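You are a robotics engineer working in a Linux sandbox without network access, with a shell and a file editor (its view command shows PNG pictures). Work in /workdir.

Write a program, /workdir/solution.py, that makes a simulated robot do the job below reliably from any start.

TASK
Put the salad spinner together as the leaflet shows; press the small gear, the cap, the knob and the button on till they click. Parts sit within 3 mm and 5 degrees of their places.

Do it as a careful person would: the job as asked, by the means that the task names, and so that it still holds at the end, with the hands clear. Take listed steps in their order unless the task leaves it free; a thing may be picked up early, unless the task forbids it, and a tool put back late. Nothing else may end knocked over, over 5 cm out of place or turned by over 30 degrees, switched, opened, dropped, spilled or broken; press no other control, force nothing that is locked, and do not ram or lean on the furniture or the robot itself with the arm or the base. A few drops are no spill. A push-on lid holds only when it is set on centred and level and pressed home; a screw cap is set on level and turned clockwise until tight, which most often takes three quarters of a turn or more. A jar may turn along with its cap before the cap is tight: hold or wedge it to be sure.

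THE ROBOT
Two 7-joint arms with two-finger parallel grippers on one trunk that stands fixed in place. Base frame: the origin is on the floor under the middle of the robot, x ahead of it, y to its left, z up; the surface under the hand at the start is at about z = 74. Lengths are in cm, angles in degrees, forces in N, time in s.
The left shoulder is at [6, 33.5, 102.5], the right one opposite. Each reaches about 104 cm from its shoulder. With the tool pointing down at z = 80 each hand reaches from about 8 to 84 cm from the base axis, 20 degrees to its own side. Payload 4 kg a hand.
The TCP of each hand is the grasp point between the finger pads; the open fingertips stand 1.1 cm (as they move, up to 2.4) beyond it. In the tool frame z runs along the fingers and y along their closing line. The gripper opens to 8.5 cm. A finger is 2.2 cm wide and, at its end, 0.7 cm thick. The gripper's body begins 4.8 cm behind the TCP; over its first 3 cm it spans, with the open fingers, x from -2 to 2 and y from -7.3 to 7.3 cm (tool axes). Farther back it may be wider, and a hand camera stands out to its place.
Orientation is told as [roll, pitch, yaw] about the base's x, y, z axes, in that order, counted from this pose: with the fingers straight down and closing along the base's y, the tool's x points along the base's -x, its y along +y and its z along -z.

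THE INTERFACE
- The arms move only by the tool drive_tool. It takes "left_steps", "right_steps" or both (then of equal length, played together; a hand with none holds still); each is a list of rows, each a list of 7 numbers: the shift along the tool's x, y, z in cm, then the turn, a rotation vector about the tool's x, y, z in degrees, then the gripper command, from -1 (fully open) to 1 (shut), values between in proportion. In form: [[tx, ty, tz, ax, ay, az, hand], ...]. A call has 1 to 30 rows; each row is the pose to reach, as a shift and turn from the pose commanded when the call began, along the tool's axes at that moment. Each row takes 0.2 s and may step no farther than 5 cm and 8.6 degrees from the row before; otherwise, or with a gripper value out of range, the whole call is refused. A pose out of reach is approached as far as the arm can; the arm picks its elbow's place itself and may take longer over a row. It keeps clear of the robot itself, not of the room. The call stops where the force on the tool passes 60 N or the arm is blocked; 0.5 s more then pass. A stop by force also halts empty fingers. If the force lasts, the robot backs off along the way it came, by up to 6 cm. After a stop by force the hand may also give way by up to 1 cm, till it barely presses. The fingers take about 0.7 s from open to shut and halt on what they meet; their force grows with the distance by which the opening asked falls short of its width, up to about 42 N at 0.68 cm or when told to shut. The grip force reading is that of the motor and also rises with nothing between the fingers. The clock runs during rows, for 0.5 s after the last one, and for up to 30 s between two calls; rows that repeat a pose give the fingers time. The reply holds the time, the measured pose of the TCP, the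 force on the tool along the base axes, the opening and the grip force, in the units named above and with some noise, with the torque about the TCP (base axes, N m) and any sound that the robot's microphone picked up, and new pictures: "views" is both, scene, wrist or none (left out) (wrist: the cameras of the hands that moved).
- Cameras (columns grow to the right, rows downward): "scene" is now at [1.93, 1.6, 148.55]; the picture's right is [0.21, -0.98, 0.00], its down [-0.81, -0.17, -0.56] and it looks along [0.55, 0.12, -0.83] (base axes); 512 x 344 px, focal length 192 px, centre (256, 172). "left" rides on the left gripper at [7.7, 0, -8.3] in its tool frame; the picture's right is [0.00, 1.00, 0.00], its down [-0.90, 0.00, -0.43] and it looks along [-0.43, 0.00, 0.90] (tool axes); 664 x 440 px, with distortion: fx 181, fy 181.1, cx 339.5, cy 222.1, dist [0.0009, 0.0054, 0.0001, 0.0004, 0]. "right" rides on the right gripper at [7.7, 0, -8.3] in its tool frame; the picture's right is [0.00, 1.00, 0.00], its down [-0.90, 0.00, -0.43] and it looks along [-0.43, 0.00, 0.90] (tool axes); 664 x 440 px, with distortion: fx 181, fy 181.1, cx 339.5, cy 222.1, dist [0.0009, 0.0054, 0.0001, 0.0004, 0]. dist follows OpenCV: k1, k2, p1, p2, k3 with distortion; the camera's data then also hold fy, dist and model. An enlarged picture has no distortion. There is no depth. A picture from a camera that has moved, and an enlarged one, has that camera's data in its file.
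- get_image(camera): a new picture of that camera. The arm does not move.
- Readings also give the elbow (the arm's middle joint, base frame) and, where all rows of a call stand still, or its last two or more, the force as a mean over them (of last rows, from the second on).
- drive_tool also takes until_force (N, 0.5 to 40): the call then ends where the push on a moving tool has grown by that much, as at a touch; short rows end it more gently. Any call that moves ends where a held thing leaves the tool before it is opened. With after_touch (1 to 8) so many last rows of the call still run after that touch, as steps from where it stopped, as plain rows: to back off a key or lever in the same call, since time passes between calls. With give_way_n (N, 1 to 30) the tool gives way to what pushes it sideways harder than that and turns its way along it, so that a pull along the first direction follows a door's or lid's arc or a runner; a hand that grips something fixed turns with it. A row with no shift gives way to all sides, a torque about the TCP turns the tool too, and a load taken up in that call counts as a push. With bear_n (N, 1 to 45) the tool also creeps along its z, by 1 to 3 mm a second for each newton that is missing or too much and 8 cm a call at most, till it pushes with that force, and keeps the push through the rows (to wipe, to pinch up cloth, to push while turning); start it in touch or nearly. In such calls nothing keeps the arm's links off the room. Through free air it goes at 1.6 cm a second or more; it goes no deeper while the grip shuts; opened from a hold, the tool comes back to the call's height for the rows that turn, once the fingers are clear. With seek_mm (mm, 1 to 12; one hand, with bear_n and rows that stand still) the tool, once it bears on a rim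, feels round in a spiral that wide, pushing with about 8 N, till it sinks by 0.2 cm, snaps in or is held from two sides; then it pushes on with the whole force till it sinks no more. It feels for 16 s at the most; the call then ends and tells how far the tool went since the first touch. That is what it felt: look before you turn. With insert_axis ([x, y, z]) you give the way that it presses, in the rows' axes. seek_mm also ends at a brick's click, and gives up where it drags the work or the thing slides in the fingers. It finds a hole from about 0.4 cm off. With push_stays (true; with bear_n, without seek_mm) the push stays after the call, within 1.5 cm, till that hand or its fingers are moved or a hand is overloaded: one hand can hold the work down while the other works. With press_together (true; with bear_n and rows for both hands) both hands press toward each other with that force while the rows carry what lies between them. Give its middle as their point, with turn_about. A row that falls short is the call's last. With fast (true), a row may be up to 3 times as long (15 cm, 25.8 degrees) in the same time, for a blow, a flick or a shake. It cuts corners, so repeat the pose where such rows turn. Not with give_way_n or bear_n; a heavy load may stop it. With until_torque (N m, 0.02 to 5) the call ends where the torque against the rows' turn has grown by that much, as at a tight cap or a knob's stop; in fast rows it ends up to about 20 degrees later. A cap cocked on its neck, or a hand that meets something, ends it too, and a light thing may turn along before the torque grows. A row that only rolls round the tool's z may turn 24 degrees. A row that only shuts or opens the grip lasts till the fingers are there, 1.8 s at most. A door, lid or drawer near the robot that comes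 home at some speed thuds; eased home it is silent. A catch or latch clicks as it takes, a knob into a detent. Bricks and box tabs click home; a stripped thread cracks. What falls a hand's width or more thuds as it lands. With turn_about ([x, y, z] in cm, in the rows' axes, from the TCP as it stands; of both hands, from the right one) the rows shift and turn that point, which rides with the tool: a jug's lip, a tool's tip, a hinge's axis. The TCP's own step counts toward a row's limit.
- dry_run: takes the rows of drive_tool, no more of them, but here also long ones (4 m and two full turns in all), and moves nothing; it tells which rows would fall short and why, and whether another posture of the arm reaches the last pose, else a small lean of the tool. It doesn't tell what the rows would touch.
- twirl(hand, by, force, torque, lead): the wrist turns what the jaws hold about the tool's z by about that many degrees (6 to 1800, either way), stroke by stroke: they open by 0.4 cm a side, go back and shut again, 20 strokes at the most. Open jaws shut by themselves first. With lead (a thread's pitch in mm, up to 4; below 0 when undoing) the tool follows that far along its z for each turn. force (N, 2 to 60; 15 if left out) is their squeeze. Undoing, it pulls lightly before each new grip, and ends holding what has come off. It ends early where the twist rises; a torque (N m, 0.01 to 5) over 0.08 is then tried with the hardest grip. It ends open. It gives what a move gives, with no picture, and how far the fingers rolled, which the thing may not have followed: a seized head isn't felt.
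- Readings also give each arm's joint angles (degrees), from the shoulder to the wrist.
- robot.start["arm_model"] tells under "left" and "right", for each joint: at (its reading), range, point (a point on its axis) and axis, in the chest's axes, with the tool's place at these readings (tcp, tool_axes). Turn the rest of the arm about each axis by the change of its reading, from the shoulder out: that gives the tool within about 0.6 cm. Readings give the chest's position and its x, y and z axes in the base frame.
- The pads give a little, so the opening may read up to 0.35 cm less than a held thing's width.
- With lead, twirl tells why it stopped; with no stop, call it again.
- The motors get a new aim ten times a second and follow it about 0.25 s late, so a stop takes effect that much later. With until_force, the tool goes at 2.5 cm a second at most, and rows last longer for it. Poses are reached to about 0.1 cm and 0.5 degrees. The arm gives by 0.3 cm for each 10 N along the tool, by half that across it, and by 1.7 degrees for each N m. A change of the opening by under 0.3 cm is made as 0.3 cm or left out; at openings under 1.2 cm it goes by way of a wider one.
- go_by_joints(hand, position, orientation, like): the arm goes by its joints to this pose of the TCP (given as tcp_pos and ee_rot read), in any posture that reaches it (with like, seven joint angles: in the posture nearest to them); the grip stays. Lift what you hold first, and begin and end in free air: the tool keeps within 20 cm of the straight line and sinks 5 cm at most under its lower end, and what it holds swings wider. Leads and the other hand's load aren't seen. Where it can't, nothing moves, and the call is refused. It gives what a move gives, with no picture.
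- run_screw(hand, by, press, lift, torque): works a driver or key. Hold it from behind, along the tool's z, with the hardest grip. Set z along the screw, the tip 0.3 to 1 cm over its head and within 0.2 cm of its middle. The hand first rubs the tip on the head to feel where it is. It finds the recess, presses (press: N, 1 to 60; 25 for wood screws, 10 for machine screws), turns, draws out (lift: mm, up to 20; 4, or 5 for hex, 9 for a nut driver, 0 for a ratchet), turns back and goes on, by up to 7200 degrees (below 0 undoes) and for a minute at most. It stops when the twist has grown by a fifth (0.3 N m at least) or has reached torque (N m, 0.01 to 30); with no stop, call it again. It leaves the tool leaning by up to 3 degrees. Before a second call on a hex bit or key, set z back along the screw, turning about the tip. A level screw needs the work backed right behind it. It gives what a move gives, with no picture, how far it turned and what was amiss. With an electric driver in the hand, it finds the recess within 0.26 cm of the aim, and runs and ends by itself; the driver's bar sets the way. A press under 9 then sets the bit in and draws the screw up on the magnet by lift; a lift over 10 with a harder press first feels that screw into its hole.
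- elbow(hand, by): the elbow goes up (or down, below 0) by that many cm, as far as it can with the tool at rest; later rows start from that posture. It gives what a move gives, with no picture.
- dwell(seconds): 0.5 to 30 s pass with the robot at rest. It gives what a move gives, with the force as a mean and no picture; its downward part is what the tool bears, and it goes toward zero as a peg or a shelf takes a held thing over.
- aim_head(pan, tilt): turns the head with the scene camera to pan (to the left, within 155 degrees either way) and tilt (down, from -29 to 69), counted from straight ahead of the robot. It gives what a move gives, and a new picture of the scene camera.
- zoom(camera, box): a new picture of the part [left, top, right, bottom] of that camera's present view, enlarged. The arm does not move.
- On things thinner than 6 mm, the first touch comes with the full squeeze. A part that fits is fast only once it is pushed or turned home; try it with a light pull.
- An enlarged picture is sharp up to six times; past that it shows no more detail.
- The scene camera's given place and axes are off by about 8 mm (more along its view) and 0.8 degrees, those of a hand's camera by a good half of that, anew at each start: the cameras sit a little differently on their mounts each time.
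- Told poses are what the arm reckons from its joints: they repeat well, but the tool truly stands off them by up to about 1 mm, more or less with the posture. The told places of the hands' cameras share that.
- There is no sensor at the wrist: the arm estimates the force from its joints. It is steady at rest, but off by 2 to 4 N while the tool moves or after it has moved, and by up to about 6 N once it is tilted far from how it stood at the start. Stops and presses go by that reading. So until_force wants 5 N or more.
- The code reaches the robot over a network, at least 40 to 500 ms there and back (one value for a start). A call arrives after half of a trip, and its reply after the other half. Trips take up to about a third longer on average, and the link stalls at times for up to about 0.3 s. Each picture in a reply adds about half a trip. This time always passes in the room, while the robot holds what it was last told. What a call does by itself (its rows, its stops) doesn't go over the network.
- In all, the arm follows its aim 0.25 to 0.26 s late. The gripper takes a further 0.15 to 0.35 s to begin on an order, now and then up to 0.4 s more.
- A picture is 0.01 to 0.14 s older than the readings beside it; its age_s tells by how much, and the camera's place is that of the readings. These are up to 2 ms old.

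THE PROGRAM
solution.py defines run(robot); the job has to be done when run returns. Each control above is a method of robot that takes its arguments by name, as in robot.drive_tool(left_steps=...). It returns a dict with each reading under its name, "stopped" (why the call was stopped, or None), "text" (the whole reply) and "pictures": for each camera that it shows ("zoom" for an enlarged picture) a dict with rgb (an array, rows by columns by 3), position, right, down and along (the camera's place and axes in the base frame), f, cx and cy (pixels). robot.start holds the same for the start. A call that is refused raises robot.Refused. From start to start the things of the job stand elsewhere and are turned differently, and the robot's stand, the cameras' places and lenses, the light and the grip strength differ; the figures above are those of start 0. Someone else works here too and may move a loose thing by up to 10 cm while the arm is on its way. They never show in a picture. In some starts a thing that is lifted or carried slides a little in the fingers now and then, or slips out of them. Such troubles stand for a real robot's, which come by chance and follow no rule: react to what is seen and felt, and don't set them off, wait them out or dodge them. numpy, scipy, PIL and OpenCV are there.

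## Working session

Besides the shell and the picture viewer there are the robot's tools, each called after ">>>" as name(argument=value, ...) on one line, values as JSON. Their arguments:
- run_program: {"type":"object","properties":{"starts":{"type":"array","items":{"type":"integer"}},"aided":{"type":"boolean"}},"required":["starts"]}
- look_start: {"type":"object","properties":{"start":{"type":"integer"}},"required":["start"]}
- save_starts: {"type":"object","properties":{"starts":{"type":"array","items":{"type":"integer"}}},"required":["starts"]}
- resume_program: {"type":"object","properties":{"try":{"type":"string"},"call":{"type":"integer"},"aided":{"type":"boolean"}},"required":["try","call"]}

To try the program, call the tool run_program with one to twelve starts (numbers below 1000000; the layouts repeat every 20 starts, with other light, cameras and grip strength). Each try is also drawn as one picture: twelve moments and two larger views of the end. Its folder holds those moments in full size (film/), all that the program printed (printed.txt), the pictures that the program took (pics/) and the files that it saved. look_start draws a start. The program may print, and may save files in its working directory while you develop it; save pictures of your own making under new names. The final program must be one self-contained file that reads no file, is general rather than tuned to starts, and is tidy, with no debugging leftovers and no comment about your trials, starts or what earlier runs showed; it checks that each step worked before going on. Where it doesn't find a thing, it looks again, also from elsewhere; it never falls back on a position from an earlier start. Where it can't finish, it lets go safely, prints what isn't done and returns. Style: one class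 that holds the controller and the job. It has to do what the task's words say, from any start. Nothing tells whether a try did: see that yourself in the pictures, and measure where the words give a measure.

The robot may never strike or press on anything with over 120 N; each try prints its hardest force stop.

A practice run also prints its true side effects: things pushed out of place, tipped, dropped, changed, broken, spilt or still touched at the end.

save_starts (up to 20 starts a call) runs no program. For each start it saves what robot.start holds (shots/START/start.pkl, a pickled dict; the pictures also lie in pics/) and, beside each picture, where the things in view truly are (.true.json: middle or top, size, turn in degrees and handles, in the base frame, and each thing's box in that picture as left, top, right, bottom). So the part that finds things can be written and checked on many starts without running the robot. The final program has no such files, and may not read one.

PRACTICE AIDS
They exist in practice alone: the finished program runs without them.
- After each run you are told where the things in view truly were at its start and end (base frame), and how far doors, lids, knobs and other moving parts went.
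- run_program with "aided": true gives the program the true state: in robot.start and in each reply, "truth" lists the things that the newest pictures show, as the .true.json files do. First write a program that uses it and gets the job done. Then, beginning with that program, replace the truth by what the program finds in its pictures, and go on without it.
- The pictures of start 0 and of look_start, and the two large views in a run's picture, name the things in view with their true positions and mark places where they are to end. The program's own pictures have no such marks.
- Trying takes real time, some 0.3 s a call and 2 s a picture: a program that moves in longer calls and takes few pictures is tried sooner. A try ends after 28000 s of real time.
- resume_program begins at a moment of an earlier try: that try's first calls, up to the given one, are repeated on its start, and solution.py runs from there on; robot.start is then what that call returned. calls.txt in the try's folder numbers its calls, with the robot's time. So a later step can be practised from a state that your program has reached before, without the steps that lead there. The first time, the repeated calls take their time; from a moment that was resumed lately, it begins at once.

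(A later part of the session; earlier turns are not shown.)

>>> run_program(starts=[701,704,706,708,711,714,717,719], aided=true)

```text
start 701: the program ran to its end; ended at 992 s after 502 calls; force stops 0; side effects: none; picture: runs/035_start701/film.png
truly, at the start (base frame, cm): spinner bowl middle [56.0, 18.5, 79.3], turned -3.0 degrees; spinner basket middle [45.7, 41.3, 79.7], turned 79.0 degrees; basket cover middle [65.0, 38.5, 74.7], turned -90.0 degrees; spinner lid middle [64.0, -9.0, 75.9], turned -90.0 degrees; large gear middle [46.4, -23.1, 75.8], turned -34.0 degrees; small gear middle [50.0, 1.7, 75.4], turned -106.0 degrees; gear cap middle [46.1, -9.1, 75.4], turned 156.0 degrees; crank knob middle [50.0, -4.7, 75.7], turned -177.0 degrees; brake button middle [40.9, -11.7, 75.8], turned 163.0 degrees; prep board middle [43.8, -11.5, 74.3], turned -92.0 degrees
truly, at the end (base frame, cm): spinner bowl middle [56.0, 18.4, 79.3], turned -3.0 degrees; spinner basket middle [56.1, 18.4, 80.7], turned 17.0 degrees; basket cover middle [56.1, 18.3, 83.8], turned -152.0 degrees; spinner lid middle [56.1, 18.4, 85.8], turned -121.0 degrees; large gear middle [53.5, 14.0, 86.1], turned 178.0 degrees; small gear middle [56.1, 18.4, 86.0], turned -106.0 degrees; gear cap middle [53.5, 14.1, 87.6], turned 104.0 degrees; crank knob middle [50.9, 14.1, 87.5], turned -64.0 degrees; brake button middle [59.0, 23.1, 86.1], turned 167.0 degrees; checked tea towel middle [76.7, 68.5, 76.4], its own corners [[80.3, 63.5, 74.1], [64.6, 70.3, 74.1], [69.2, 61.8, 74.1], [95.3, 75.0, 74.1]], 17% lying open
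The salad spinner is assembled.

start 704: the program ran to its end; ended at 1199 s after 534 calls; force stops 0; side effects: none; picture: runs/035_start704/film.png
truly, at the start (base frame, cm): spinner bowl middle [63.8, -0.5, 79.3], turned -78.0 degrees; spinner basket middle [46.1, 31.1, 79.7], turned 15.0 degrees; basket cover middle [66.6, 22.0, 74.7], turned -89.0 degrees; spinner lid middle [73.6, -34.2, 75.9], turned -85.0 degrees; large gear middle [47.0, -37.9, 75.8], turned 94.0 degrees; small gear middle [51.8, -20.4, 75.4], turned -112.0 degrees; gear cap middle [34.9, -39.1, 74.7], turned 73.0 degrees; crank knob middle [34.4, -24.6, 75.0], turned 146.0 degrees; brake button middle [39.0, -32.0, 75.8], turned 35.0 degrees; prep board middle [44.5, -26.5, 74.3], turned -90.0 degrees
truly, at the end (base frame, cm): spinner bowl middle [64.0, -0.5, 79.3], turned -78.0 degrees; spinner basket middle [63.9, -0.5, 80.7], turned -60.0 degrees; basket cover middle [63.9, -0.6, 83.8], turned -155.0 degrees; spinner lid middle [63.9, -0.5, 85.8], turned 110.0 degrees; large gear middle [62.2, 4.2, 86.1], turned 51.0 degrees; small gear middle [63.9, -0.5, 86.0], turned 6.0 degrees; gear cap middle [62.2, 4.2, 87.6], turned -36.0 degrees; crank knob middle [63.8, 6.3, 87.5], turned 39.0 degrees; brake button middle [65.9, -5.6, 86.1], turned 90.0 degrees; checked tea towel middle [76.7, 53.5, 76.4], its own corners [[80.3, 48.5, 74.1], [64.6, 55.3, 74.1], [69.2, 46.8, 74.1], [95.3, 60.0, 74.1]], 17% lying open; prep board middle [44.5, -26.5, 74.3], turned -90.0 degrees
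The salad spinner is assembled.

start 706: the program ran to its end; ended at 948 s after 478 calls; force stops 0; side effects: none; picture: runs/035_start706/film.png
truly, at the start (base frame, cm): spinner bowl middle [63.6, 15.8, 79.3], turned 176.0 degrees; spinner basket middle [45.3, 37.3, 79.7], turned 9.0 degrees; basket cover middle [69.9, 43.5, 74.7], turned -87.0 degrees; spinner lid middle [64.7, -6.6, 75.9], turned -90.0 degrees; large gear middle [46.9, -17.3, 75.8], turned 142.0 degrees; small gear middle [37.2, -9.1, 75.4], turned 15.0 degrees; gear cap middle [51.5, 0.3, 75.1], turned 61.0 degrees; crank knob middle [36.7, -15.2, 75.0], turned -7.0 degrees; brake button middle [40.7, -3.2, 75.8], turned -81.0 degrees; prep board middle [44.5, -11.5, 74.3], turned -90.0 degrees
truly, at the end (base frame, cm): spinner bowl middle [63.8, 15.7, 79.3], turned 177.0 degrees; spinner basket middle [63.8, 15.7, 80.7], turned -51.0 degrees; basket cover middle [63.9, 15.7, 83.8], turned -149.0 degrees; spinner lid middle [63.8, 15.6, 85.8], turned -106.0 degrees; large gear middle [62.5, 10.8, 86.1], turned -167.0 degrees; small gear middle [63.8, 15.7, 86.0], turned 88.0 degrees; gear cap middle [62.5, 10.8, 87.6], turned 80.0 degrees; crank knob middle [60.0, 10.2, 87.5], turned 4.0 degrees; brake button middle [65.3, 20.9, 86.1], turned -93.0 degrees; checked tea towel middle [76.7, 68.5, 76.4], its own corners [[80.3, 63.5, 74.1], [64.6, 70.3, 74.1], [69.2, 61.8, 74.1], [95.3, 75.0, 74.1]], 17% lying open
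Trying again: the fingers met something beside the knob
The salad spinner is assembled.

start 708: the program ran to its end; ended at 1444 s after 711 calls; force stops 0; side effects: none; picture: runs/035_start708/film.png
truly, at the start (base frame, cm): spinner bowl middle [60.0, 1.2, 79.3], turned -102.0 degrees; spinner basket middle [36.5, 18.4, 79.7], turned 111.0 degrees; basket cover middle [56.6, 24.3, 74.7], turned -93.0 degrees; spinner lid middle [60.6, -22.9, 75.9], turned -88.0 degrees; large gear middle [42.4, -34.1, 75.8], turned 150.0 degrees; small gear middle [37.2, -11.3, 75.1], turned 136.0 degrees; gear cap middle [40.7, -18.1, 75.4], turned 29.0 degrees; crank knob middle [33.6, -15.0, 75.7], turned -21.0 degrees; brake button middle [38.4, -23.0, 75.8], turned -63.0 degrees; prep board middle [39.6, -26.5, 74.3], turned -90.0 degrees
truly, at the end (base frame, cm): spinner bowl middle [60.2, 1.2, 79.3], turned -102.0 degrees; spinner basket middle [60.2, 1.2, 80.7], turned 65.0 degrees; basket cover middle [60.2, 1.2, 83.8], turned -169.0 degrees; spinner lid middle [60.1, 1.2, 85.8], turned 94.0 degrees; large gear middle [59.6, 6.2, 86.1], turned 31.0 degrees; small gear middle [60.2, 1.2, 86.0], turned -102.0 degrees; gear cap middle [59.7, 6.2, 87.6], turned 23.0 degrees; crank knob middle [61.9, 7.6, 87.5], turned -107.0 degrees; brake button middle [60.5, -4.3, 86.1], turned -51.0 degrees; checked tea towel middle [71.7, 53.5, 76.4], its own corners [[75.3, 48.5, 74.1], [59.6, 55.3, 74.1], [64.2, 46.8, 74.1], [90.3, 60.0, 74.1]], 17% lying open; prep board middle [39.6, -26.5, 74.3], turned -90.0 degrees
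Trying again: the cover is no longer where it was
Trying again: a move was stopped: stopped in row 8 (right hand): the held thing left the tool; the commanded pose is now the measured one
Trying again: the crank could not be measured
Trying again: the crank could not be measured
Trying again: the crank could not be measured
Trying again: the crank could not be measured
The salad spinner is assembled.

start 711: the program ran to its end; ended at 1168 s after 548 calls; force stops 0; side effects: none; picture: runs/035_start711/film.png
truly, at the start (base frame, cm): spinner bowl middle [53.6, -1.5, 79.3], turned -175.0 degrees; spinner basket middle [33.2, 8.7, 79.7], turned -170.0 degrees; basket cover middle [55.0, 20.1, 74.7], turned -93.0 degrees; spinner lid middle [56.8, -37.7, 75.9], turned -179.0 degrees; large gear middle [40.1, -42.0, 75.8], turned 67.0 degrees; small gear middle [40.8, -20.3, 75.7], turned 36.0 degrees; gear cap middle [29.7, -25.0, 75.4], turned -120.0 degrees; crank knob middle [27.9, -34.1, 75.4], turned 133.0 degrees; brake button middle [26.8, -30.6, 75.0], turned -87.0 degrees; prep board middle [35.5, -31.2, 74.3], turned -88.0 degrees; spinner leaflet middle [76.9, 2.6, 87.3], turned -91.0 degrees
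truly, at the end (base frame, cm): spinner bowl middle [53.8, -1.4, 79.3], turned -176.0 degrees; spinner basket middle [53.8, -1.3, 80.7], turned 153.0 degrees; basket cover middle [53.9, -1.4, 83.8], turned -161.0 degrees; spinner lid middle [53.8, -1.4, 85.8], turned -178.0 degrees; large gear middle [48.9, -1.6, 86.1], turned 125.0 degrees; small gear middle [53.8, -1.3, 86.0], turned 85.0 degrees; gear cap middle [48.9, -1.6, 87.6], turned -69.0 degrees; crank knob middle [47.4, 0.6, 87.5], turned -15.0 degrees; brake button middle [59.3, -1.2, 86.1], turned 33.0 degrees; checked tea towel middle [66.7, 48.5, 76.4], its own corners [[70.4, 43.5, 74.1], [54.6, 50.3, 74.1], [59.2, 41.8, 74.1], [85.3, 55.0, 74.1]], 17% lying open; prep board middle [35.5, -31.2, 74.3], turned -88.0 degrees
Trying again: the button is no longer where it was
The salad spinner is assembled.

start 714: the program ran to its end; ended at 1003 s after 531 calls; force stops 0; side effects: none; picture: runs/035_start714/film.png
truly, at the start (base frame, cm): spinner bowl middle [48.1, 5.6, 79.3], turned -105.0 degrees; spinner basket middle [37.3, 33.8, 79.7], turned 122.0 degrees; basket cover middle [62.0, 35.0, 74.7], turned 110.0 degrees; spinner lid middle [55.2, -19.0, 75.9], turned -92.0 degrees; large gear middle [33.1, -29.6, 75.8], turned -46.0 degrees; small gear middle [40.7, -15.1, 75.7], turned 146.0 degrees; gear cap middle [31.1, -7.9, 75.1], turned -1.0 degrees; crank knob middle [37.5, -9.9, 75.7], turned -167.0 degrees; brake button middle [26.0, -15.0, 75.0], turned 82.0 degrees; prep board middle [34.5, -21.5, 74.3], turned -90.0 degrees; spinner leaflet middle [77.8, 1.8, 87.3], turned -89.0 degrees
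truly, at the end (base frame, cm): spinner bowl middle [48.2, 5.7, 79.3], turned -105.0 degrees; spinner basket middle [48.1, 5.7, 80.7], turned 43.0 degrees; basket cover middle [48.2, 5.8, 83.8], turned 31.0 degrees; spinner lid middle [48.1, 5.7, 85.8], turned 74.0 degrees; large gear middle [49.4, 10.5, 86.1], turned 16.0 degrees; small gear middle [48.1, 5.7, 86.0], turned -150.0 degrees; gear cap middle [49.5, 10.5, 87.6], turned 76.0 degrees; crank knob middle [52.0, 11.3, 87.5], turned 0.0 degrees; brake button middle [46.5, 0.4, 86.1], turned 2.0 degrees; checked tea towel middle [66.7, 58.5, 76.4], its own corners [[70.3, 53.5, 74.1], [54.6, 60.3, 74.1], [59.2, 51.8, 74.1], [85.3, 65.0, 74.1]], 17% lying open
Trying again: the button is no longer where it was
The salad spinner is assembled.

start 717: the program ran to its end; ended at 1234 s after 608 calls; force stops 0; side effects: none; picture: runs/035_start717/film.png
truly, at the start (base frame, cm): spinner bowl middle [59.8, 15.3, 79.3], turned -95.0 degrees; spinner basket middle [44.5, 45.0, 79.7], turned -45.0 degrees; basket cover middle [71.7, 46.7, 74.7], turned -91.0 degrees; spinner lid middle [65.7, -7.7, 75.9], turned -93.0 degrees; large gear middle [47.6, -19.6, 75.8], turned 75.0 degrees; small gear middle [49.2, -5.9, 75.7], turned 147.0 degrees; gear cap middle [39.3, -0.9, 75.1], turned 72.0 degrees; crank knob middle [44.9, -7.0, 75.7], turned -169.0 degrees; brake button middle [50.5, 1.4, 75.1], turned 110.0 degrees; prep board middle [44.3, -14.2, 74.3], turned -91.0 degrees
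truly, at the end (base frame, cm): spinner bowl middle [59.9, 15.4, 79.3], turned -95.0 degrees; spinner basket middle [60.0, 15.3, 80.7], turned -123.0 degrees; basket cover middle [59.9, 15.4, 83.8], turned 162.0 degrees; spinner lid middle [60.0, 15.3, 85.8], turned -123.0 degrees; large gear middle [57.2, 11.1, 86.1], turned 175.0 degrees; small gear middle [60.0, 15.3, 86.0], turned 128.0 degrees; gear cap middle [57.2, 11.1, 87.6], turned 118.0 degrees; crank knob middle [54.6, 11.3, 87.5], turned -79.0 degrees; brake button middle [63.0, 19.9, 86.1], turned 105.0 degrees; checked tea towel middle [76.7, 68.5, 76.4], its own corners [[80.4, 63.4, 74.1], [64.6, 70.2, 74.1], [69.3, 61.8, 74.1], [95.3, 74.9, 74.1]], 17% lying open
Trying again: the cover is no longer where it was
Trying again: a move was stopped: stopped in row 8 (left hand): the held thing left the tool; the commanded pose is now the measured one
Trying again: the fingers met something beside the cap
Trying again: there is no way to take the cap
Trying again: a move was stopped: stopped in row 18 (right hand): the held thing left the tool; the commanded pose is now the measured one
Trying again: a move was stopped: stopped in row 8 (right hand): the held thing left the tool; the commanded pose is now the measured one
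The salad spinner is assembled.

start 719: the program ran to its end; ended at 1076 s after 527 calls; force stops 0; side effects: none; picture: runs/035_start719/film.png
truly, at the start (base frame, cm): spinner bowl middle [43.2, 4.8, 79.3], turned 12.0 degrees; spinner basket middle [30.8, 34.3, 79.7], turned 18.0 degrees; basket cover middle [50.4, 29.9, 74.7], turned -90.0 degrees; spinner lid middle [58.6, -28.7, 75.9], turned -66.0 degrees; large gear middle [31.1, -27.7, 75.8], turned 90.0 degrees; small gear middle [22.4, -28.1, 75.4], turned 61.0 degrees; gear cap middle [33.6, -12.6, 75.4], turned -27.0 degrees; crank knob middle [31.2, -17.5, 75.7], turned -62.0 degrees; brake button middle [36.1, -16.8, 75.8], turned -20.0 degrees; prep board middle [29.8, -22.9, 74.3], turned -91.0 degrees; spinner leaflet middle [72.5, 7.1, 87.3], turned -86.0 degrees
truly, at the end (base frame, cm): spinner bowl middle [43.3, 4.9, 79.3], turned 12.0 degrees; spinner basket middle [43.2, 4.8, 80.7], turned -68.0 degrees; basket cover middle [43.2, 4.8, 83.8], turned -161.0 degrees; spinner lid middle [43.2, 4.9, 85.8], turned 77.0 degrees; large gear middle [44.4, 9.7, 86.1], turned 16.0 degrees; small gear middle [43.2, 4.8, 86.0], turned -160.0 degrees; gear cap middle [44.4, 9.8, 87.6], turned 52.0 degrees; crank knob middle [46.9, 10.5, 87.5], turned 41.0 degrees; brake button middle [42.0, -0.5, 86.1], turned 38.0 degrees; checked tea towel middle [61.7, 58.5, 76.4], its own corners [[65.3, 53.5, 74.1], [49.6, 60.3, 74.1], [54.2, 51.8, 74.1], [80.3, 65.0, 74.1]], 17% lying open
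Trying again: there is no way to take the small gear
The salad spinner is assembled.
```

```bash
cd /workdir; ls; ls runs | tail -20; grep -h "crank" runs/035_*/trace.txt | head -80
```

```text
__pycache__
dev
lay.py
pics
runs
shots
solution.py
src
start0
030_start902368
030_start91573
031_start256044
031_start902368
032_start256044
033_start256044
034_start256044
034_start600
034_start602
034_start603
034_start615
034_start902368
035_start701
035_start704
035_start706
035_start708
035_start711
035_start714
035_start717
035_start719
425 l INJECT crank -6.7
425 l STEP large gear t 856.9 crank
435 l   crank cap [53.52 14.05 86.7 ] t0.3 y-52 sup 0.78 73/91 err [ 0.02 -0.06 -0.15] T0 
435 l   crank knob [50.82 14.16 85.7 ] t0.2 y-173 sup 0.65 57/80 err [ 0.02 -0.03 -0.1 ] T0 ANGLE 5.4 true -2.0
446 l crank set False true err now -6.0
446 l STEP large gear t 892.5 crank
455 l   crank cap [53.5  14.05 86.72] t0.1 y-52 sup 0.84 96/110 err [-0.   -0.05 -0.13] T0 
455 l   crank knob [50.93 14.38 85.71] t0.2 y-173 sup 0.88 90/102 err [ 0.04 -0.02 -0.09] T0 ANGLE -5.7 true -6.0
468 l crank set False true err now -4.0
468 l STEP large gear t 927.1 crank
479 l   crank cap [53.5  14.05 86.73] t0.3 y-52 sup 0.88 92/103 err [ 0.   -0.05 -0.12] T0 
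479 l   crank knob [50.91 14.33 85.72] t0.1 y0 sup 0.85 94/110 err [ 0.   -0.07 -0.08] T0 ANGLE -4.4 true -4.0
489 l crank set False true err now -1.0
489 l STEP large gear t 966.6 crank
500 l   crank cap [53.5  14.04 86.7 ] t0.2 y-52 sup 0.84 68/80 err [ 0.   -0.06 -0.15] T0 
500 l   crank knob [50.86 14.07 85.68] t0.2 y0 sup 0.84 72/85 err [-0.04 -0.03 -0.12] T0 ANGLE 0.8 true -1.0
500 l crank set True true err now -1.0
502 r INJECT crank 5.6
502 r STEP large gear t 1131.1 crank
512 r   crank cap [62.22  4.11 86.78] t0.1 y49 sup 0.67 84/109 err [ 0.02 -0.09 -0.07] T0 
512 r   crank knob [63.92  6.17 85.81] t0.3 y-25 sup 0.79 80/94 err [ 0.02 -0.13  0.01] T0 ANGLE -5.4 true 0.0
522 r crank set False true err now 1.0
522 r STEP large gear t 1171.3 crank
532 r   crank cap [62.19  4.16 86.82] t4.4 y49 sup 0.61 73/107 err [ 0.01 -0.09 -0.03] T0 
532 r   crank knob [63.82  6.19 85.79] t0.2 y-26 sup 0.79 87/107 err [ 0.02 -0.11 -0.01] T0 ANGLE 2.0 true 1.0
532 r crank set True true err now 1.0
427 l INJECT crank -6.9
427 l STEP large gear t 859.0 crank
437 l   crank cap [62.46 10.78 86.74] t0.3 y20 sup 0.84 84/97 err [ 0.06 -0.02 -0.11] T0 
437 l   crank knob [59.91 10.14 85.73] t0.2 y-69 sup 0.87 94/106 err [ 0.   -0.06 -0.07] T0 ANGLE 7.2 true -1.0
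447 l crank set False true err now -6.0
447 l STEP large gear t 891.9 crank
456 l   crank cap [62.41 10.78 86.68] t0.4 y20 sup 0.80 64/78 err [ 0.01 -0.11 -0.17] T0 
456 l   crank knob [59.74 10.43 85.7 ] t0.4 y-69 sup 0.70 62/80 err [-0.05 -0.06 -0.1 ] T0 ANGLE -6.2 true -6.0
466 l crank set False true err now -1.0
466 l STEP large gear t 924.6 crank
476 l   crank cap [62.5  10.76 86.74] t0.3 y21 sup 0.82 84/98 err [ 0.   -0.04 -0.11] T0 
476 l   crank knob [59.97 10.12 85.73] t0.1 y1 sup 0.82 90/108 err [-0.03 -0.08 -0.07] T0 ANGLE -0.6 true -1.0
476 l crank set True true err now -1.0
497 l INJECT crank -4.6
497 l STEP large gear t 1051.6 crank
507 l   crank cap [59.93  6.12 86.74] t4.2 y-1 sup 0.58 61/94 err [-0.02 -0.06 -0.12] T0 
507 l   crank knob [62.21  7.64 85.69] t0.7 y6 sup 0.65 56/83 err [-0.   -0.07 -0.11] T0 ANGLE 5.8 true 1.0
519 l crank set False true err now -4.0
519 l STEP large gear t 1090.7 crank
529 l   crank cap [59.94  6.01 86.73] t0.6 y-0 sup 0.77 63/81 err [ 0.03 -0.09 -0.12] T0 
529 l   crank knob [62.23  7.23 85.83] t1.9 y6 sup 0.33 44/100 err [-0.01 -0.02  0.03] T0 ANGLE -3.8 true -4.0
529 l crank set False true err now -4.0
529 l MISHAP RuntimeError: the crank could not be measured @ ['set_crank', 'set_crank', 'set_crank'] [12.7, 57.4, -34.2, 35.2, 28.3, 92.4, 50.2]
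531 l STEP large gear t 1118.0 crank
542 r   crank cap [60.    6.21 86.77] t0.4 y-0 sup 0.81 65/80 err [ 0.1   0.11 -0.08] T0 
542 r   crank knob [62.07  7.51 85.99] t1.2 y6 sup 0.16 49/96 err [-0.16  0.24  0.19] T0 ANGLE -0.0 true -4.0
542 r crank set False true err now -4.0
542 r MISHAP RuntimeError: the crank could not be measured @ ['set_crank', 'set_crank', 'set_crank'] [4.3, 54.3, -53.3, 58.5, 41.0, 83.6, 113.5]
544 r STEP large gear t 1144.0 crank
556 r   crank cap [59.94  6.21 86.77] t0.2 y0 sup 0.79 72/88 err [ 0.04  0.11 -0.08] T0 
556 r   crank knob [62.21  7.51 85.94] t0.6 y7 sup 0.35 69/116 err [0.01 0.23 0.14] T0 ANGLE -3.2 true -4.0
556 r crank set False true err now -4.0
556 r MISHAP RuntimeError: the crank could not be measured @ ['set_crank', 'set_crank', 'set_crank'] [14.9, 59.0, -32.3, 35.9, 27.4, 89.3, 23.4]
558 r STEP large gear t 1172.4 crank
568 l   crank cap [59.87  6.01 86.76] t4.5 y-0 sup 0.57 63/97 err [ 0.02 -0.07 -0.09] T0 
568 l   crank knob [62.32  7.49 85.73] t4.8 y6 sup 0.45 48/91 err [ 0.06  0.06 -0.08] T0 ANGLE -3.2 true -4.0
568 l crank set False true err now -4.0
568 l MISHAP RuntimeError: the crank could not be measured @ ['set_crank', 'set_crank', 'set_crank'] [8.2, 58.9, -43.1, 31.5, 35.9, 96.8, 87.5]
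570 l STEP large gear t 1199.0 crank
581 l   crank cap [59.95  6.03 86.68] t0.6 y-0 sup 0.78 64/80 err [ 0.04 -0.07 -0.17] T0 
581 l   crank knob [62.27  7.32 85.69] t1.1 y6 sup 0.72 62/85 err [ 0.05 -0.01 -0.11] T0 ANGLE -4.3 true -4.0
591 l crank set False true err now -3.0
591 l STEP large gear t 1236.2 crank
601 l   crank cap [59.88  6.04 86.69] t0.3 y0 sup 0.72 61/78 err [-0.02 -0.06 -0.16] T0 
601 l   crank knob [62.15  7.3  85.69] t0.9 y1 sup 0.71 50/67 err [ 0.03 -0.08 -0.11] T0 ANGLE -3.9 true -3.0
611 l crank set False true err now -5.0
611 l STEP large gear t 1270.4 crank
621 l   crank cap [59.84  6.08 86.71] t0.9 y0 sup 0.74 60/78 err [ 0.03 -0.02 -0.14] T0 
621 l   crank knob [62.23  7.31 85.72] t0.3 y0 sup 0.77 69/86 err [ 0.03 -0.09 -0.08] T0 ANGLE -6.3 true -5.0
631 l crank set False true err now -4.0
631 l STEP large gear t 1305.3 crank
640 l   crank cap [59.81  6.09 86.69] t0.8 y-0 sup 0.69 63/84 err [ 0.   -0.02 -0.16] T0 
640 l   crank knob [62.09  7.36 85.7 ] t0.7 y-0 sup 0.70 61/84 err [-0.03 -0.12 -0.1 ] T0 ANGLE -3.5 true -4.0
652 l crank set False true err now -4.0
```

```bash
cd /workdir; wc -l src/*.py; cat src/a_head.py; cat src/p_job.py
```

```text
   39 src/a_head.py
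  126 src/b_shapes.py
  245 src/c_geom.py
  253 src/d_fit.py
  285 src/e_find.py
  208 src/m_motion.py
  299 src/n_seeing.py
  466 src/p_job.py
    4 src/z_run.py
 1925 total
"""Assemble the salad spinner: basket, cover, lid, two gears, cap, knob and button.

Every part is modelled as a few solids of revolution.  A part is first found by its colour or its
rings, then measured by fitting the model's edges to enlarged pictures of the hand cameras.
Lengths are in cm, forces in N.  A tool pose is [x, y, z, roll, pitch, yaw] with angles in degrees.
"""
import functools
import itertools
from collections import Counter, namedtuple
from types import SimpleNamespace

import cv2
import numpy as np
from scipy.spatial.transform import Rotation

Frame = namedtuple("Frame", "R p")
Grasp = namedtuple("Grasp", "tool pitch width opening hold")

# ---------------------------------------------------------------------------------------- robot
TABLE = 74.0
BOARD_THICKNESS = 0.7
UP = np.array([0.0, 0.0, 1.0])
TOOL_DOWN = np.diag([-1.0, 1.0, -1.0])
SHOULDER = {"left": np.array([6.0, 33.5]), "right": np.array([6.0, -33.5])}
SIDE = {"left": 1.0, "right": -1.0}
SHOULDER_HEIGHT = 102.5
UPPER_ARM, FOREARM, WRIST_TO_TCP = 42.0, 31.4, 31.0
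WRIST_RANGE = (26.5, 71.3)
REST_POSE = {hand: np.array([43, 59 * side, 104, 0, 0, 125 * side]) for hand, side in SIDE.items()}
REST_JOINTS = [-60, 25, -39, 82, 15, 79, 76]
FULL_OPENING = 8.5
PAD_HALF_WIDTH = 1.1
PAD_LENGTH = 3.8
MAX_ZOOM = 6.0
ON_TABLE = {"rise": 1e-3, "tilt": 0.01}
MAP_BORDER = 110
MAP_SCALE = 4
MAP_GRID = np.dstack(np.meshgrid(np.arange(10, 110, 1 / MAP_SCALE), np.arange(-70, 75, 1 / MAP_SCALE)))


    # --------------------------------------------------------------------------------- planning
    def seat(self, name):
        """The upright frame of the part once it is in its place."""
        step = STEPS[name]
        base = self.where[step.base]
        entry = place(base, np.add(step.seat, step.depth * UP))
        return upright(*entry - step.depth * UP, azimuth(base.R[:, 0]) + CRANK_ANGLE)

    def is_seated(self, name):
        """Whether the part's recorded frame is that of its place, pressed home or not."""
        frame, seat = self.where[name], self.seat(name)
        offset, angle = frame.p - seat.p, angle_apart(frame, seat) if name == CRANK else tilt_of(frame)
        return np.hypot(*offset[:2]) < 0.4 and abs(offset[2]) < 0.35 and angle < 5

    def free_spots(self, name):
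        """Points of the bare table, well apart, where the part can be set down."""
        part, bowl = self.where[name].p, self.where["bowl"].p
        away = (part - bowl) * [1, 1, 0]
        aim = bowl + unit(away + [0, 8 * SIDE[self.hand], 0]) * max(np.linalg.norm(away) - 8, 21)
        plan = plan_view([self.scan(aim)], self.wood[self.hand])
        bare = cv2.morphologyEx(np.uint8(plan.maps["wood"] > 0.5), cv2.MORPH_CLOSE, np.ones((3, 3)))
        room = cv2.distanceTransform(bare * self.table, cv2.DIST_L2, 5) / MAP_SCALE - PARTS[name].radius
        room, points = (room * self.work_area)[::8, ::8], plan.points[::8, ::8] - UP
        span, way, spinner = (np.linalg.norm(points[..., :2] - point[:2], axis=2)
                              for point in (SHOULDER[self.hand], part, bowl))
        cost = 0.1 * way + 0.3 * np.abs(span - 52) - np.minimum(room, 8) - np.minimum(spinner, 21)
        spots = []
        for point in points[room > 3][np.argsort(cost[room > 3])]:
            if len(spots) < 8 and all(np.linalg.norm(point - spot) > 6 for spot in spots):
                spots.append(point)
        return spots

    def picks(self, name, leans, play, gap):
        """Grasps of the part as it lies that keep this gap to other things, best first."""
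        frame, band, obstacles = self.where[name], BANDS[name], self.obstacles(name)
        others = self.others(name)
        beside = obstacles[np.linalg.norm(obstacles - place(frame, [band.x, 0, band.low]), axis=1) < 5]
        floor = max(lowest_point(name, frame) + 0.16, self.floor.get(name, 0))
        spins = np.arange(0, 360, 15) + (azimuth(frame.R[2]) if tilt_of(frame) > 3 else 0)
        chance, options = np.random.default_rng(self.attempt), []
        for (roll, pitch), sign, spin in itertools.product(leans, (1, -1), spins):
            R = tool_frame([0, 0, 0, sign * roll, sign * pitch, spin]).R
            slant = angle_between(frame.R @ R[:, 2], -UP)
            skew = abs(angle_between(frame.R @ R[:, 1], UP) - 90)
            if slant > 50 or skew > (32 if pitch < 40 else 6) or sign < 0 == roll == pitch:
                continue
            best = None
            for grasp in end_grasps(name, R, play) if roll else side_grasps(name, sign * pitch, spin, play):
                if best is None or grasp.hold > best.hold + 0.04:
                    tool = compose(frame, grasp.tool)
                    heights = place(tool, hand_corners(grasp.opening))[..., 2]
                    if (heights[:2].min() > floor and heights[4:].min() > floor + 1
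                            and hand_gap(tool, grasp.opening, beside) > gap
                            and hand_gap(tool, grasp.width, beside) > 0.02):
                        best = grasp
            if best:
                tool = compose(frame, best.tool)
                view = self.view_from(moved(tool, -3 * tool.R[:, 2]))
                before_camera = inverse(best.tool).p[0] * bool(band.x)
                cost = (leans[roll, pitch] + (slant + skew) / 30 - 2 * min(best.hold, 1.1)
                        + abs(twist_of(self.hand, tool) - 130) / 250 + 0.2 * max(before_camera, -2)
                        - is_small(name) * in_sight(view, place(frame, SURFACES[name][::40]), others).mean()
                        + 0.5 * min(self.mishaps[name, self.hand], 3) * chance.random())
                options.append((cost, best))
        own = SURFACES[name][SURFACES[name][:, 2] > band.low]
        for _, grasp in sorted(options, key=lambda option: option[0]):
            tool, opening = compose(frame, grasp.tool), grasp.opening
            path = [moved(tool, -back * tool.R[:, 2]) for back in (0, 1.5, 3)] + [moved(tool, 3 * UP)]
            bumped = any(np.linalg.norm(tool.p - bump.p) < 0.6 and angle_apart(tool, bump) < 20
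                         for bump in self.bumps)
            if (not bumped and hand_gap(grasp.tool, opening, own) > 0.4 * play
                    and self.can_reach(path, obstacles, opening, gap)):
                yield grasp

    def puts(self, name, grasp, spots):
        """Frames in which the part so grasped can be let go: on its seat, or else at the spots.

        At a spot it is stood on its base if the grasp allows, or else laid down so that the next
        grasp can do that.
        """
        obstacles, opening = self.obstacles(name), grasp.width + 1.2
        laid = abs(grasp.pitch) >= 90
        slant = grasp.pitch - np.copysign(90, grasp.pitch) if laid else np.clip(grasp.pitch, -65, 65)
        keyed = name == CRANK and not spots
        twists = [0] if keyed else [90, 120, 60, 150, 180, 40, 210] + [25, 235] * (not spots)
        places = spots or [self.seat(name).p]
        for i, j in sorted(np.ndindex(len(places), len(twists)), key=sum):
            outward = azimuth(places[i][:2] - SHOULDER[self.hand])
            R = tool_frame([0, 0, 0, 0, slant, outward + SIDE[self.hand] * twists[j]]).R
            goal = self.seat(name) if keyed else Frame(R @ grasp.tool.R.T, places[i])
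            if spots:
                goal = moved(goal, (places[i] - middle_of(name, goal)) * [1, 1, 0]
                             + (TABLE - lowest_point(name, goal)) * UP)
                next_twist = SIDE[self.hand] * (azimuth(-goal.R[:, 2]) - outward) % 360
                if part_gap(name, goal, obstacles) < 3 or laid and not 40 < next_twist < 240:
                    continue
            tool = compose(goal, grasp.tool)
            heights = place(tool, hand_corners(opening))[..., 2]
            if (reaches(self.hand, tool) and reaches(self.hand, moved(tool, 5 * UP))
                    and heights[:2].min() > TABLE + 0.1 and heights[6:].min() > TABLE + 0.35
                    and hand_gap(tool, opening, obstacles) > (1.5 if spots else 0.05)):
                yield goal

    def choose(self, name, *standards):
        """A grasp of the part, the frame to bring it to and whether that is its seat; or None."""
        lying = {**LYING, **BY_THE_ENDS} if is_small(name) else LYING
        free_spots = functools.cache(self.free_spots)
        for clearances, leans in itertools.product(standards, (DIRECT, STANDING, lying)):
            spots = [] if leans is DIRECT else free_spots(name)
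            if leans is not DIRECT and not spots:
                continue
            plans = ((grasp, goal) for play, gap in clearances
                     for grasp in self.picks(name, leans, play, gap)
                     for goal in itertools.islice(self.puts(name, grasp, spots), 2))
            for grasp, goal in itertools.islice(plans, 20):
                if self.can_follow([compose(frame, grasp.tool) for frame in (self.where[name], goal)]):
                    return grasp, goal, leans is DIRECT
        return None

    def strokes(self, name):
        """Strokes of the shut fingers that push the part into the open, best first."""
        frame, obstacles = self.where[name], self.obstacles(name)
        middle, floor = middle_of(name, frame), lowest_point(name, frame)
        near = obstacles[np.linalg.norm(obstacles - middle, axis=1) < 22]
        walls, options = near[near[:, 2] > floor + 0.3], []

        def room_at(point):
            return np.linalg.norm((walls - point)[:, :2], axis=1).min(initial=7)

        if PARTS[name].radius > 5 or room_at(middle) > PARTS[name].radius + 3:
            return
        for bearing in range(0, 360, 15):
            shift = STROKE * heading(bearing)
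            if (sample(np.float32(self.table), [on_map(middle + 2 * shift)])[0] > 0.5
                    and all(part_gap(name, moved(frame, k * shift), walls) > 0 for k in (0.3, 0.6, 1))):
                options += [(abs(roll) / 60 - room_at(middle + shift), bearing, roll, spin)
                            for roll in (0, 20, -20, 35, -35, 48, -48) for spin in (0, 180)]
        for _, bearing, roll, spin in sorted(options):
            way, R = heading(bearing), tool_frame([0, 0, 0, roll, 0, bearing + spin]).R
            behind = ((place(frame, SURFACES[name]) - middle) @ way).min() - PAD_HALF_WIDTH - 0.6
            start = Frame(R, middle + behind * way)
            height = place(start, hand_corners(0)[:2])[..., 2].min() - floor - 0.3
            start = moved(start, -height / R[2, 2] * R[:, 2])
            end = moved(start, (STROKE + 0.6) * way)
            path = [moved(start, -3 * R[:, 2]), start, moved(start, STROKE / 2 * way), end]
            if (place(start, hand_corners(0))[..., 2].min() > floor + 0.2 and self.can_reach(path, walls)
                    and self.can_follow([start, end])):
                yield start, end

    def can_reach(self, tools, obstacles, opening=0, gap=0.2):
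        return all(reaches(self.hand, t) and hand_gap(t, opening, obstacles) > gap for t in tools)

    # --------------------------------------------------------------------------------- handling
    def pinch(self, name, grasp):
        """Close the fingers on the part."""
        frame = self.where[name]
        tool = compose(frame, grasp.tool)
        self.set_opening(grasp.opening)
        self.travel(moved(tool, -3 * tool.R[:, 2]), within=0.1)
        fit = self.fit_here(name, frame)
        if fit.expected > 25 and (fit.support < 0.35 or np.linalg.norm(fit.frame.p - frame.p) > 0.6):
            raise RuntimeError(f"the {name} is no longer where it was")
        self.go(pose_of(self.hand, moved(tool, -1.5 * tool.R[:, 2])), within=0.06, step=0.5, until_force=10)
        if self.feel(pose_of(self.hand, tool), 8) > 0.25:
            tips = place(self.tool(), hand_corners(self.opening()))[:2, :, 2].min()
            if tips < TABLE + BOARD_THICKNESS + 0.3 and name not in self.floor:
                self.floor[name] = TABLE + BOARD_THICKNESS + 0.16
            else:
                self.bumps.append(tool)
            self.move(pose_of(self.hand, moved(tool, -3 * tool.R[:, 2])), step=1.0)
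            raise RuntimeError(f"the fingers met something beside the {name}")
        self.set_opening(0)
        if not -0.5 < self.opening() - grasp.width < 0.3:
            self.let_go()
            raise RuntimeError(f"the fingers did not close on the {name} as they should")

    def pick(self, name, grasp):
        """Take the part and lift it."""
        self.pinch(name, grasp)
        self.held = SimpleNamespace(name=name, frame=compose(inverse(self.tool()), self.where[name]),
                                    taken=self.where[name], width=self.opening())
        self.floor.pop(name, None)
        self.clicked.discard(name)
        self.go(self.pose() + [*self.way_out(name), 3, 0, 0, 0], step=0.75)

    def free(self, name):
        """Push a part that no grasp can take away from what hems it in."""
        start, end = next(self.strokes(name), (None, None))
        self.mishaps[self.step, self.hand] += 2 if start is None else 0.5
        if start is None:
            raise RuntimeError(f"there is no way to take the {name}")
        back = -3 * start.R[:, 2]
        self.set_opening(0)
        self.travel(moved(start, back), within=0.1)
        if self.feel(pose_of(self.hand, start), 8) < 0.25:
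            self.feel(pose_of(self.hand, end), 8)
            self.where[name] = moved(self.where[name], self.tool().p - start.p)
            self.measured.discard(name)
        self.go(pose_of(self.hand, moved(self.tool(), back)), step=1.0)
        self.set_opening(FULL_OPENING)

    def way_out(self, name):
        """The level shift that takes a part on the table out from under the spinner's rim."""
        frame = self.where[name]
        away = (middle_of(name, frame) - self.where["bowl"].p)[:2]
        lack = PARTS["lid"].radius + PARTS[name].radius + 0.8 - np.linalg.norm(away)
        beside = lowest_point(name, frame) < TABLE + 1.5 and np.linalg.norm(away) > 7
        return unit(away) * max(lack, 0) if beside else np.zeros(2)

    def has_slipped(self):
        return bool(self.held) and self.opening() < self.held.width - 0.6

    def check_load(self):
        if self.has_slipped():
            raise RuntimeError(f"the {self.held.name} slipped out")

    def check_grip(self):
        """Measure how the part sits in the fingers now; tell whether that could be seen."""
        self.check_load()
        name, tool = self.held.name, self.tool()
        self.where[name] = compose(tool, self.held.frame)
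        pinch = Frame(tool.R, place(tool, [0, 0, tip_depth(self.opening()) - 0.5]))
        slid = [compose(moved(pinch, -slide * UP), compose(Frame(turn([0, swing, 0]), 0 * UP),
                                                           compose(inverse(pinch), self.where[name])))
                for slide in (0, 0.7, 1.4, 2.1) for swing in np.radians([0, 7, -7, 14, -14])]
        fit = self.fit_here(name, self.where[name], slid)
        if fit.support > 0.42:
            self.where[name], self.held.frame = fit.frame, compose(inverse(tool), fit.frame)
        return fit.support > 0.42

    def tool_for(self, goal):
        """The tool frame that brings the held part to the goal; only the crank's spin matters."""
        R = goal.R if self.held.name == CRANK else self.tool().R @ self.held.frame.R
        return compose(Frame(turn_onto(R[:, 2], goal.R[:, 2]) @ R, goal.p), inverse(self.held.frame))

    def let_go(self):
        """Open the fingers a little and draw them back."""
        self.set_opening(self.opening() + 1.4)
        if self.held:
            self.where[self.held.name], self.held = compose(self.tool(), self.held.frame), None
        tool = self.tool()
        self.move(pose_of(self.hand, moved(tool, -3 * tool.R[:, 2])), step=0.75)

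    def put_down(self, goal):
        """Set the held part on the table."""
        name = self.held.name
        self.travel(compose(moved(goal, 3 * UP), inverse(self.held.frame)))
        self.check_grip()
        self.go(pose_of(self.hand, self.tool_for(moved(goal, 2.5 * UP))), step=0.5, until_force=10)
        left = self.feel(pose_of(self.hand, self.tool_for(moved(goal, -0.9 * UP))), 6)
        swings_level = not is_small(name) and tilt_of(goal) > 3
        if left < 0.2 and not swings_level:
            raise RuntimeError(f"nothing bears the {name} there")
        self.move(self.pose() + [0, 0, 0.1, 0, 0, 0])
        self.let_go()
        self.measured.add(name)

    def set_on(self, goal):
        """Bring the held part to its seat, feel it down all the way and let it go."""
        name = self.held.name
        step, seat = STEPS[name], self.seat(name)
        self.travel(compose(Frame(goal.R, seat.p + (step.depth + 2.5) * UP), inverse(self.held.frame)))
        across = self.tool().R[:, 1]
        ways = np.cross(across, UP), across
        for nudge in [0 * UP, 0 * UP, *(0.18 * k * way for k in (1, -1) for way in ways)]:
            if not self.check_grip():
                raise RuntimeError(f"the {name} does not sit well in the fingers")
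            self.check_spinner()
            aim = moved(seat, nudge)
            self.go(pose_of(self.hand, self.tool_for(moved(aim, (step.depth + 0.6) * UP))),
                    within=0.05, step=0.5, until_force=10)
            down = pose_of(self.hand, self.tool_for(moved(aim, -0.5 * UP)))
            left = self.feel(down, 7)
            if left > 0.9:
                left = self.feel(down, 13)
            if 0.2 < left < 0.9 or self.snaps_home():
                self.let_go()
                return
            self.go(pose_of(self.hand, self.tool_for(moved(aim, (step.depth + 1.5) * UP))), step=0.5)
            if left <= 0.2:
                self.measured.discard(self.top_part())
                break
        raise RuntimeError(f"the {name} did not go down onto its seat")

    def snaps_home(self):
        """Ease the push off the held part; tell whether it has clicked home by then."""
        for _ in range(3):
            if self.held.name not in self.clicked:
                self.push(0.4 * UP @ self.tool().R)
        return self.held.name in self.clicked

    def press(self, name):
        """Press the seated part with the shut fingertips until it clicks."""
        top = place(self.where[name], [0, 0, PARTS[name].height])
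        self.use_nearest(top)
        self.set_opening(0)
        outward = azimuth(top[:2] - SHOULDER[self.hand])
        for pitch, twist in ((0, 90), (12, 180), (24, 180), (-12, 180)):
            R = tool_frame([0, 0, 0, 0, pitch, outward + SIDE[self.hand] * twist]).R
            tool = Frame(R, top - R @ [-np.sign(pitch) * PAD_HALF_WIDTH, 0, tip_depth(0)])
            if reaches(self.hand, moved(tool, 3 * UP)):
                break
        self.travel(moved(tool, 2.5 * UP), within=0.1)
        if self.feel(pose_of(self.hand, moved(tool, -0.8 * UP)), 6) < 0.2:
            raise RuntimeError(f"the {name} was not under the fingers")
        way, travelled, lowest = -UP @ R, 0.0, self.pose()[2] - 0.8
        while (name not in self.clicked and self.upward_force() < PRESS_LIMIT - 2
               and self.pose()[2] > lowest and travelled < 5.5):
            length = min(0.3, 0.025 * (PRESS_LIMIT - self.upward_force()))
            self.push(way * length)
            travelled += length
        self.push(way * 0.1)
        self.push(-way * (travelled + 0.5))
        self.go(pose_of(self.hand, moved(tool, 2.5 * UP)), step=1.0)
        if name not in self.clicked:
            raise RuntimeError(f"the {name} did not click")

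    def push(self, shift):
        self.drive([[*map(float, share * shift), 0.0, 0.0, 0.0, self.grip[self.hand]]
                    for share in (0.33, 0.67, 1, 1)])

    def recover(self):
        """Set down what the hand still holds and draw the hand back."""
        for action in (self.put_back, self.give_up_load, self.rest):
            try:
                action()
            except Exception as trouble:
                print("While freeing the hand:", trouble)

    def put_back(self):
        if self.held and not self.has_slipped():
            self.put_down(self.held.taken)

    def give_up_load(self):
        """Open the fingers after a load is lost, and expect the part on what is below."""
        if self.held:
            name = self.held.name
            self.let_go()
            point, deck = self.where[name].p, self.deck()
            on_top = np.linalg.norm((point - deck)[:2]) < PARTS[self.top_part()].radius
            self.where[name] = upright(*point[:2], deck[2] if on_top else TABLE)
            self.measured.discard(name)

    # -------------------------------------------------------------------------------------- job
    def prepare(self, name):
        """Find the parts, calibrate both hand cameras and measure the part that all is built on."""
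        self.survey()
        for hand, flat_part in (("right", "lid"), ("left", "cover")):
            if hand not in self.calibrated:
                self.use(hand)
                self.search(flat_part, self.calibrate, any_hand=False)
                self.calibrated.add(hand)
        self.locate(name)
        self.work_area = hull_area(on_map([frame.p for frame in self.where.values()]))
        self.built = [name]

    def inspect(self, name):
        """Measure the part with the hand that is better placed to bring it to the spinner."""
        self.use_nearest(*(self.where[part].p for part in (name, "bowl") if part in self.where))
        self.locate(name)
        if self.use_nearest(self.where[name].p, self.where["bowl"].p):
            self.locate(name)

    def measure_neighbours(self, name):
        for other, frame in self.standing(name, *self.measured).items():
            if np.linalg.norm(frame.p - self.where[name].p) < PARTS[other].radius + 8:
                self.measure(other)

    def rearrange(self, name, grasp, goal):
        self.pick(name, grasp)
        self.put_down(goal)
        self.rest()

    def secure(self, name):
        """Set the part on the table if it lies on the board, where a jolt would send it rolling."""
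        self.inspect(name)
        frame = self.where[name]
        if abs(tilt_of(frame) - 90) < 10 and lowest_point(name, frame) > TABLE + BOARD_THICKNESS / 2:
            self.measure_neighbours(name)
            plan = self.choose(name, ROOMY)
            if plan:
                self.rearrange(name, *plan[:2])
        self.secured.add(name)

    def bring(self, name):
        """Take the part to its seat, or at least into a lie from which that can be done."""
        if self.top_part() not in self.measured:
            self.locate(self.top_part())
        self.inspect(name)
        if not self.is_seated(name):
            self.measure_neighbours(name)
            plan = self.choose(name, ROOMY, TIGHT)
            if plan is None:
                self.free(name)
                return
            grasp, goal, to_seat = plan
            if not to_seat:
                self.rearrange(name, grasp, goal)
                return
            self.measure_base(name, goal.R @ grasp.tool.R)
            self.pick(name, grasp)
            self.set_on(goal)
            self.set_opening(FULL_OPENING)
            if not self.measure(name) or not self.is_seated(name):
                raise RuntimeError(f"the {name} is not on its seat")
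        self.built.append(name)

    def set_crank(self, name):
        """Check the crank's angle; if the pressing has turned it, pinch its knob back into place."""
        self.use_nearest(self.where["lid"].p)
        self.locate("lid")
        views, wanted = self.views_of(name, 1.5), self.seat(name).R[:, 0]
        fits = [refine(views, part, self.where[part], self.others(part)) for part in ("cap", "knob") if views]
        if not fits or not all(map(is_sound, fits)):
            raise RuntimeError("the crank could not be measured")
        cap, knob = middle_of("cap", fits[0].frame), middle_of("knob", fits[1].frame)
        self.crank_is_set = abs(wrap(azimuth(knob - cap) - azimuth(wanted))) < CRANK_LEEWAY
        if self.crank_is_set:
            return
        goal = self.where["knob"] = upright(*(cap + PIN_X * wanted)[:2], self.where["knob"].p[2])
        for grasp in self.picks("knob", DIRECT, 0.8, 0.3):
            tool = compose(goal, grasp.tool)
            if abs(tool.R[:, 1] @ wanted) < 0.6 and self.can_follow([tool]):
                self.pinch("knob", grasp)
                self.let_go()
                return
        self.mishaps[name, self.hand] += 2
        raise RuntimeError("there is no way to turn the crank")

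    def missing(self):
        """The parts that are not yet on, pressed home or set right, in the leaflet's order."""
        names = [name for name, step in STEPS.items()
                 if name not in self.built or step.clicks and name not in self.clicked]
        return names if names or self.crank_is_set else [CRANK]

    def next_task(self):
        """What is to be done next, and with which part."""
        if not self.built:
            return self.prepare, "bowl"
        name = self.missing()[0]
        for part in ROLLING_PARTS:
            if is_small(name) and part not in self.secured and self.tries[self.secure, part] < 2:
                return self.secure, part
        if name not in self.built:
            return self.bring, name
        return self.set_crank if name == CRANK else self.press, name

    def run(self):
        for self.hand in SIDE:
            self.rest()
        while self.missing():
            task, self.step = self.next_task()
            self.attempt = self.tries[task, self.step]
            self.tries[task, self.step] += 1
            if self.attempt == MOST_ATTEMPTS or sum(self.mishaps[self.step, h] for h in SIDE) > MOST_MISHAPS:
                break
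            try:
                task(self.step)
            except Exception as trouble:
                print("Trying again:", trouble)
                self.mishaps[self.step, self.hand] += 0.3 if self.has_slipped() else 1
                self.recover()
        self.recover()
        missing = ", ".join(self.missing())
        print("Not done: " + missing if missing else "The salad spinner is assembled.")
```

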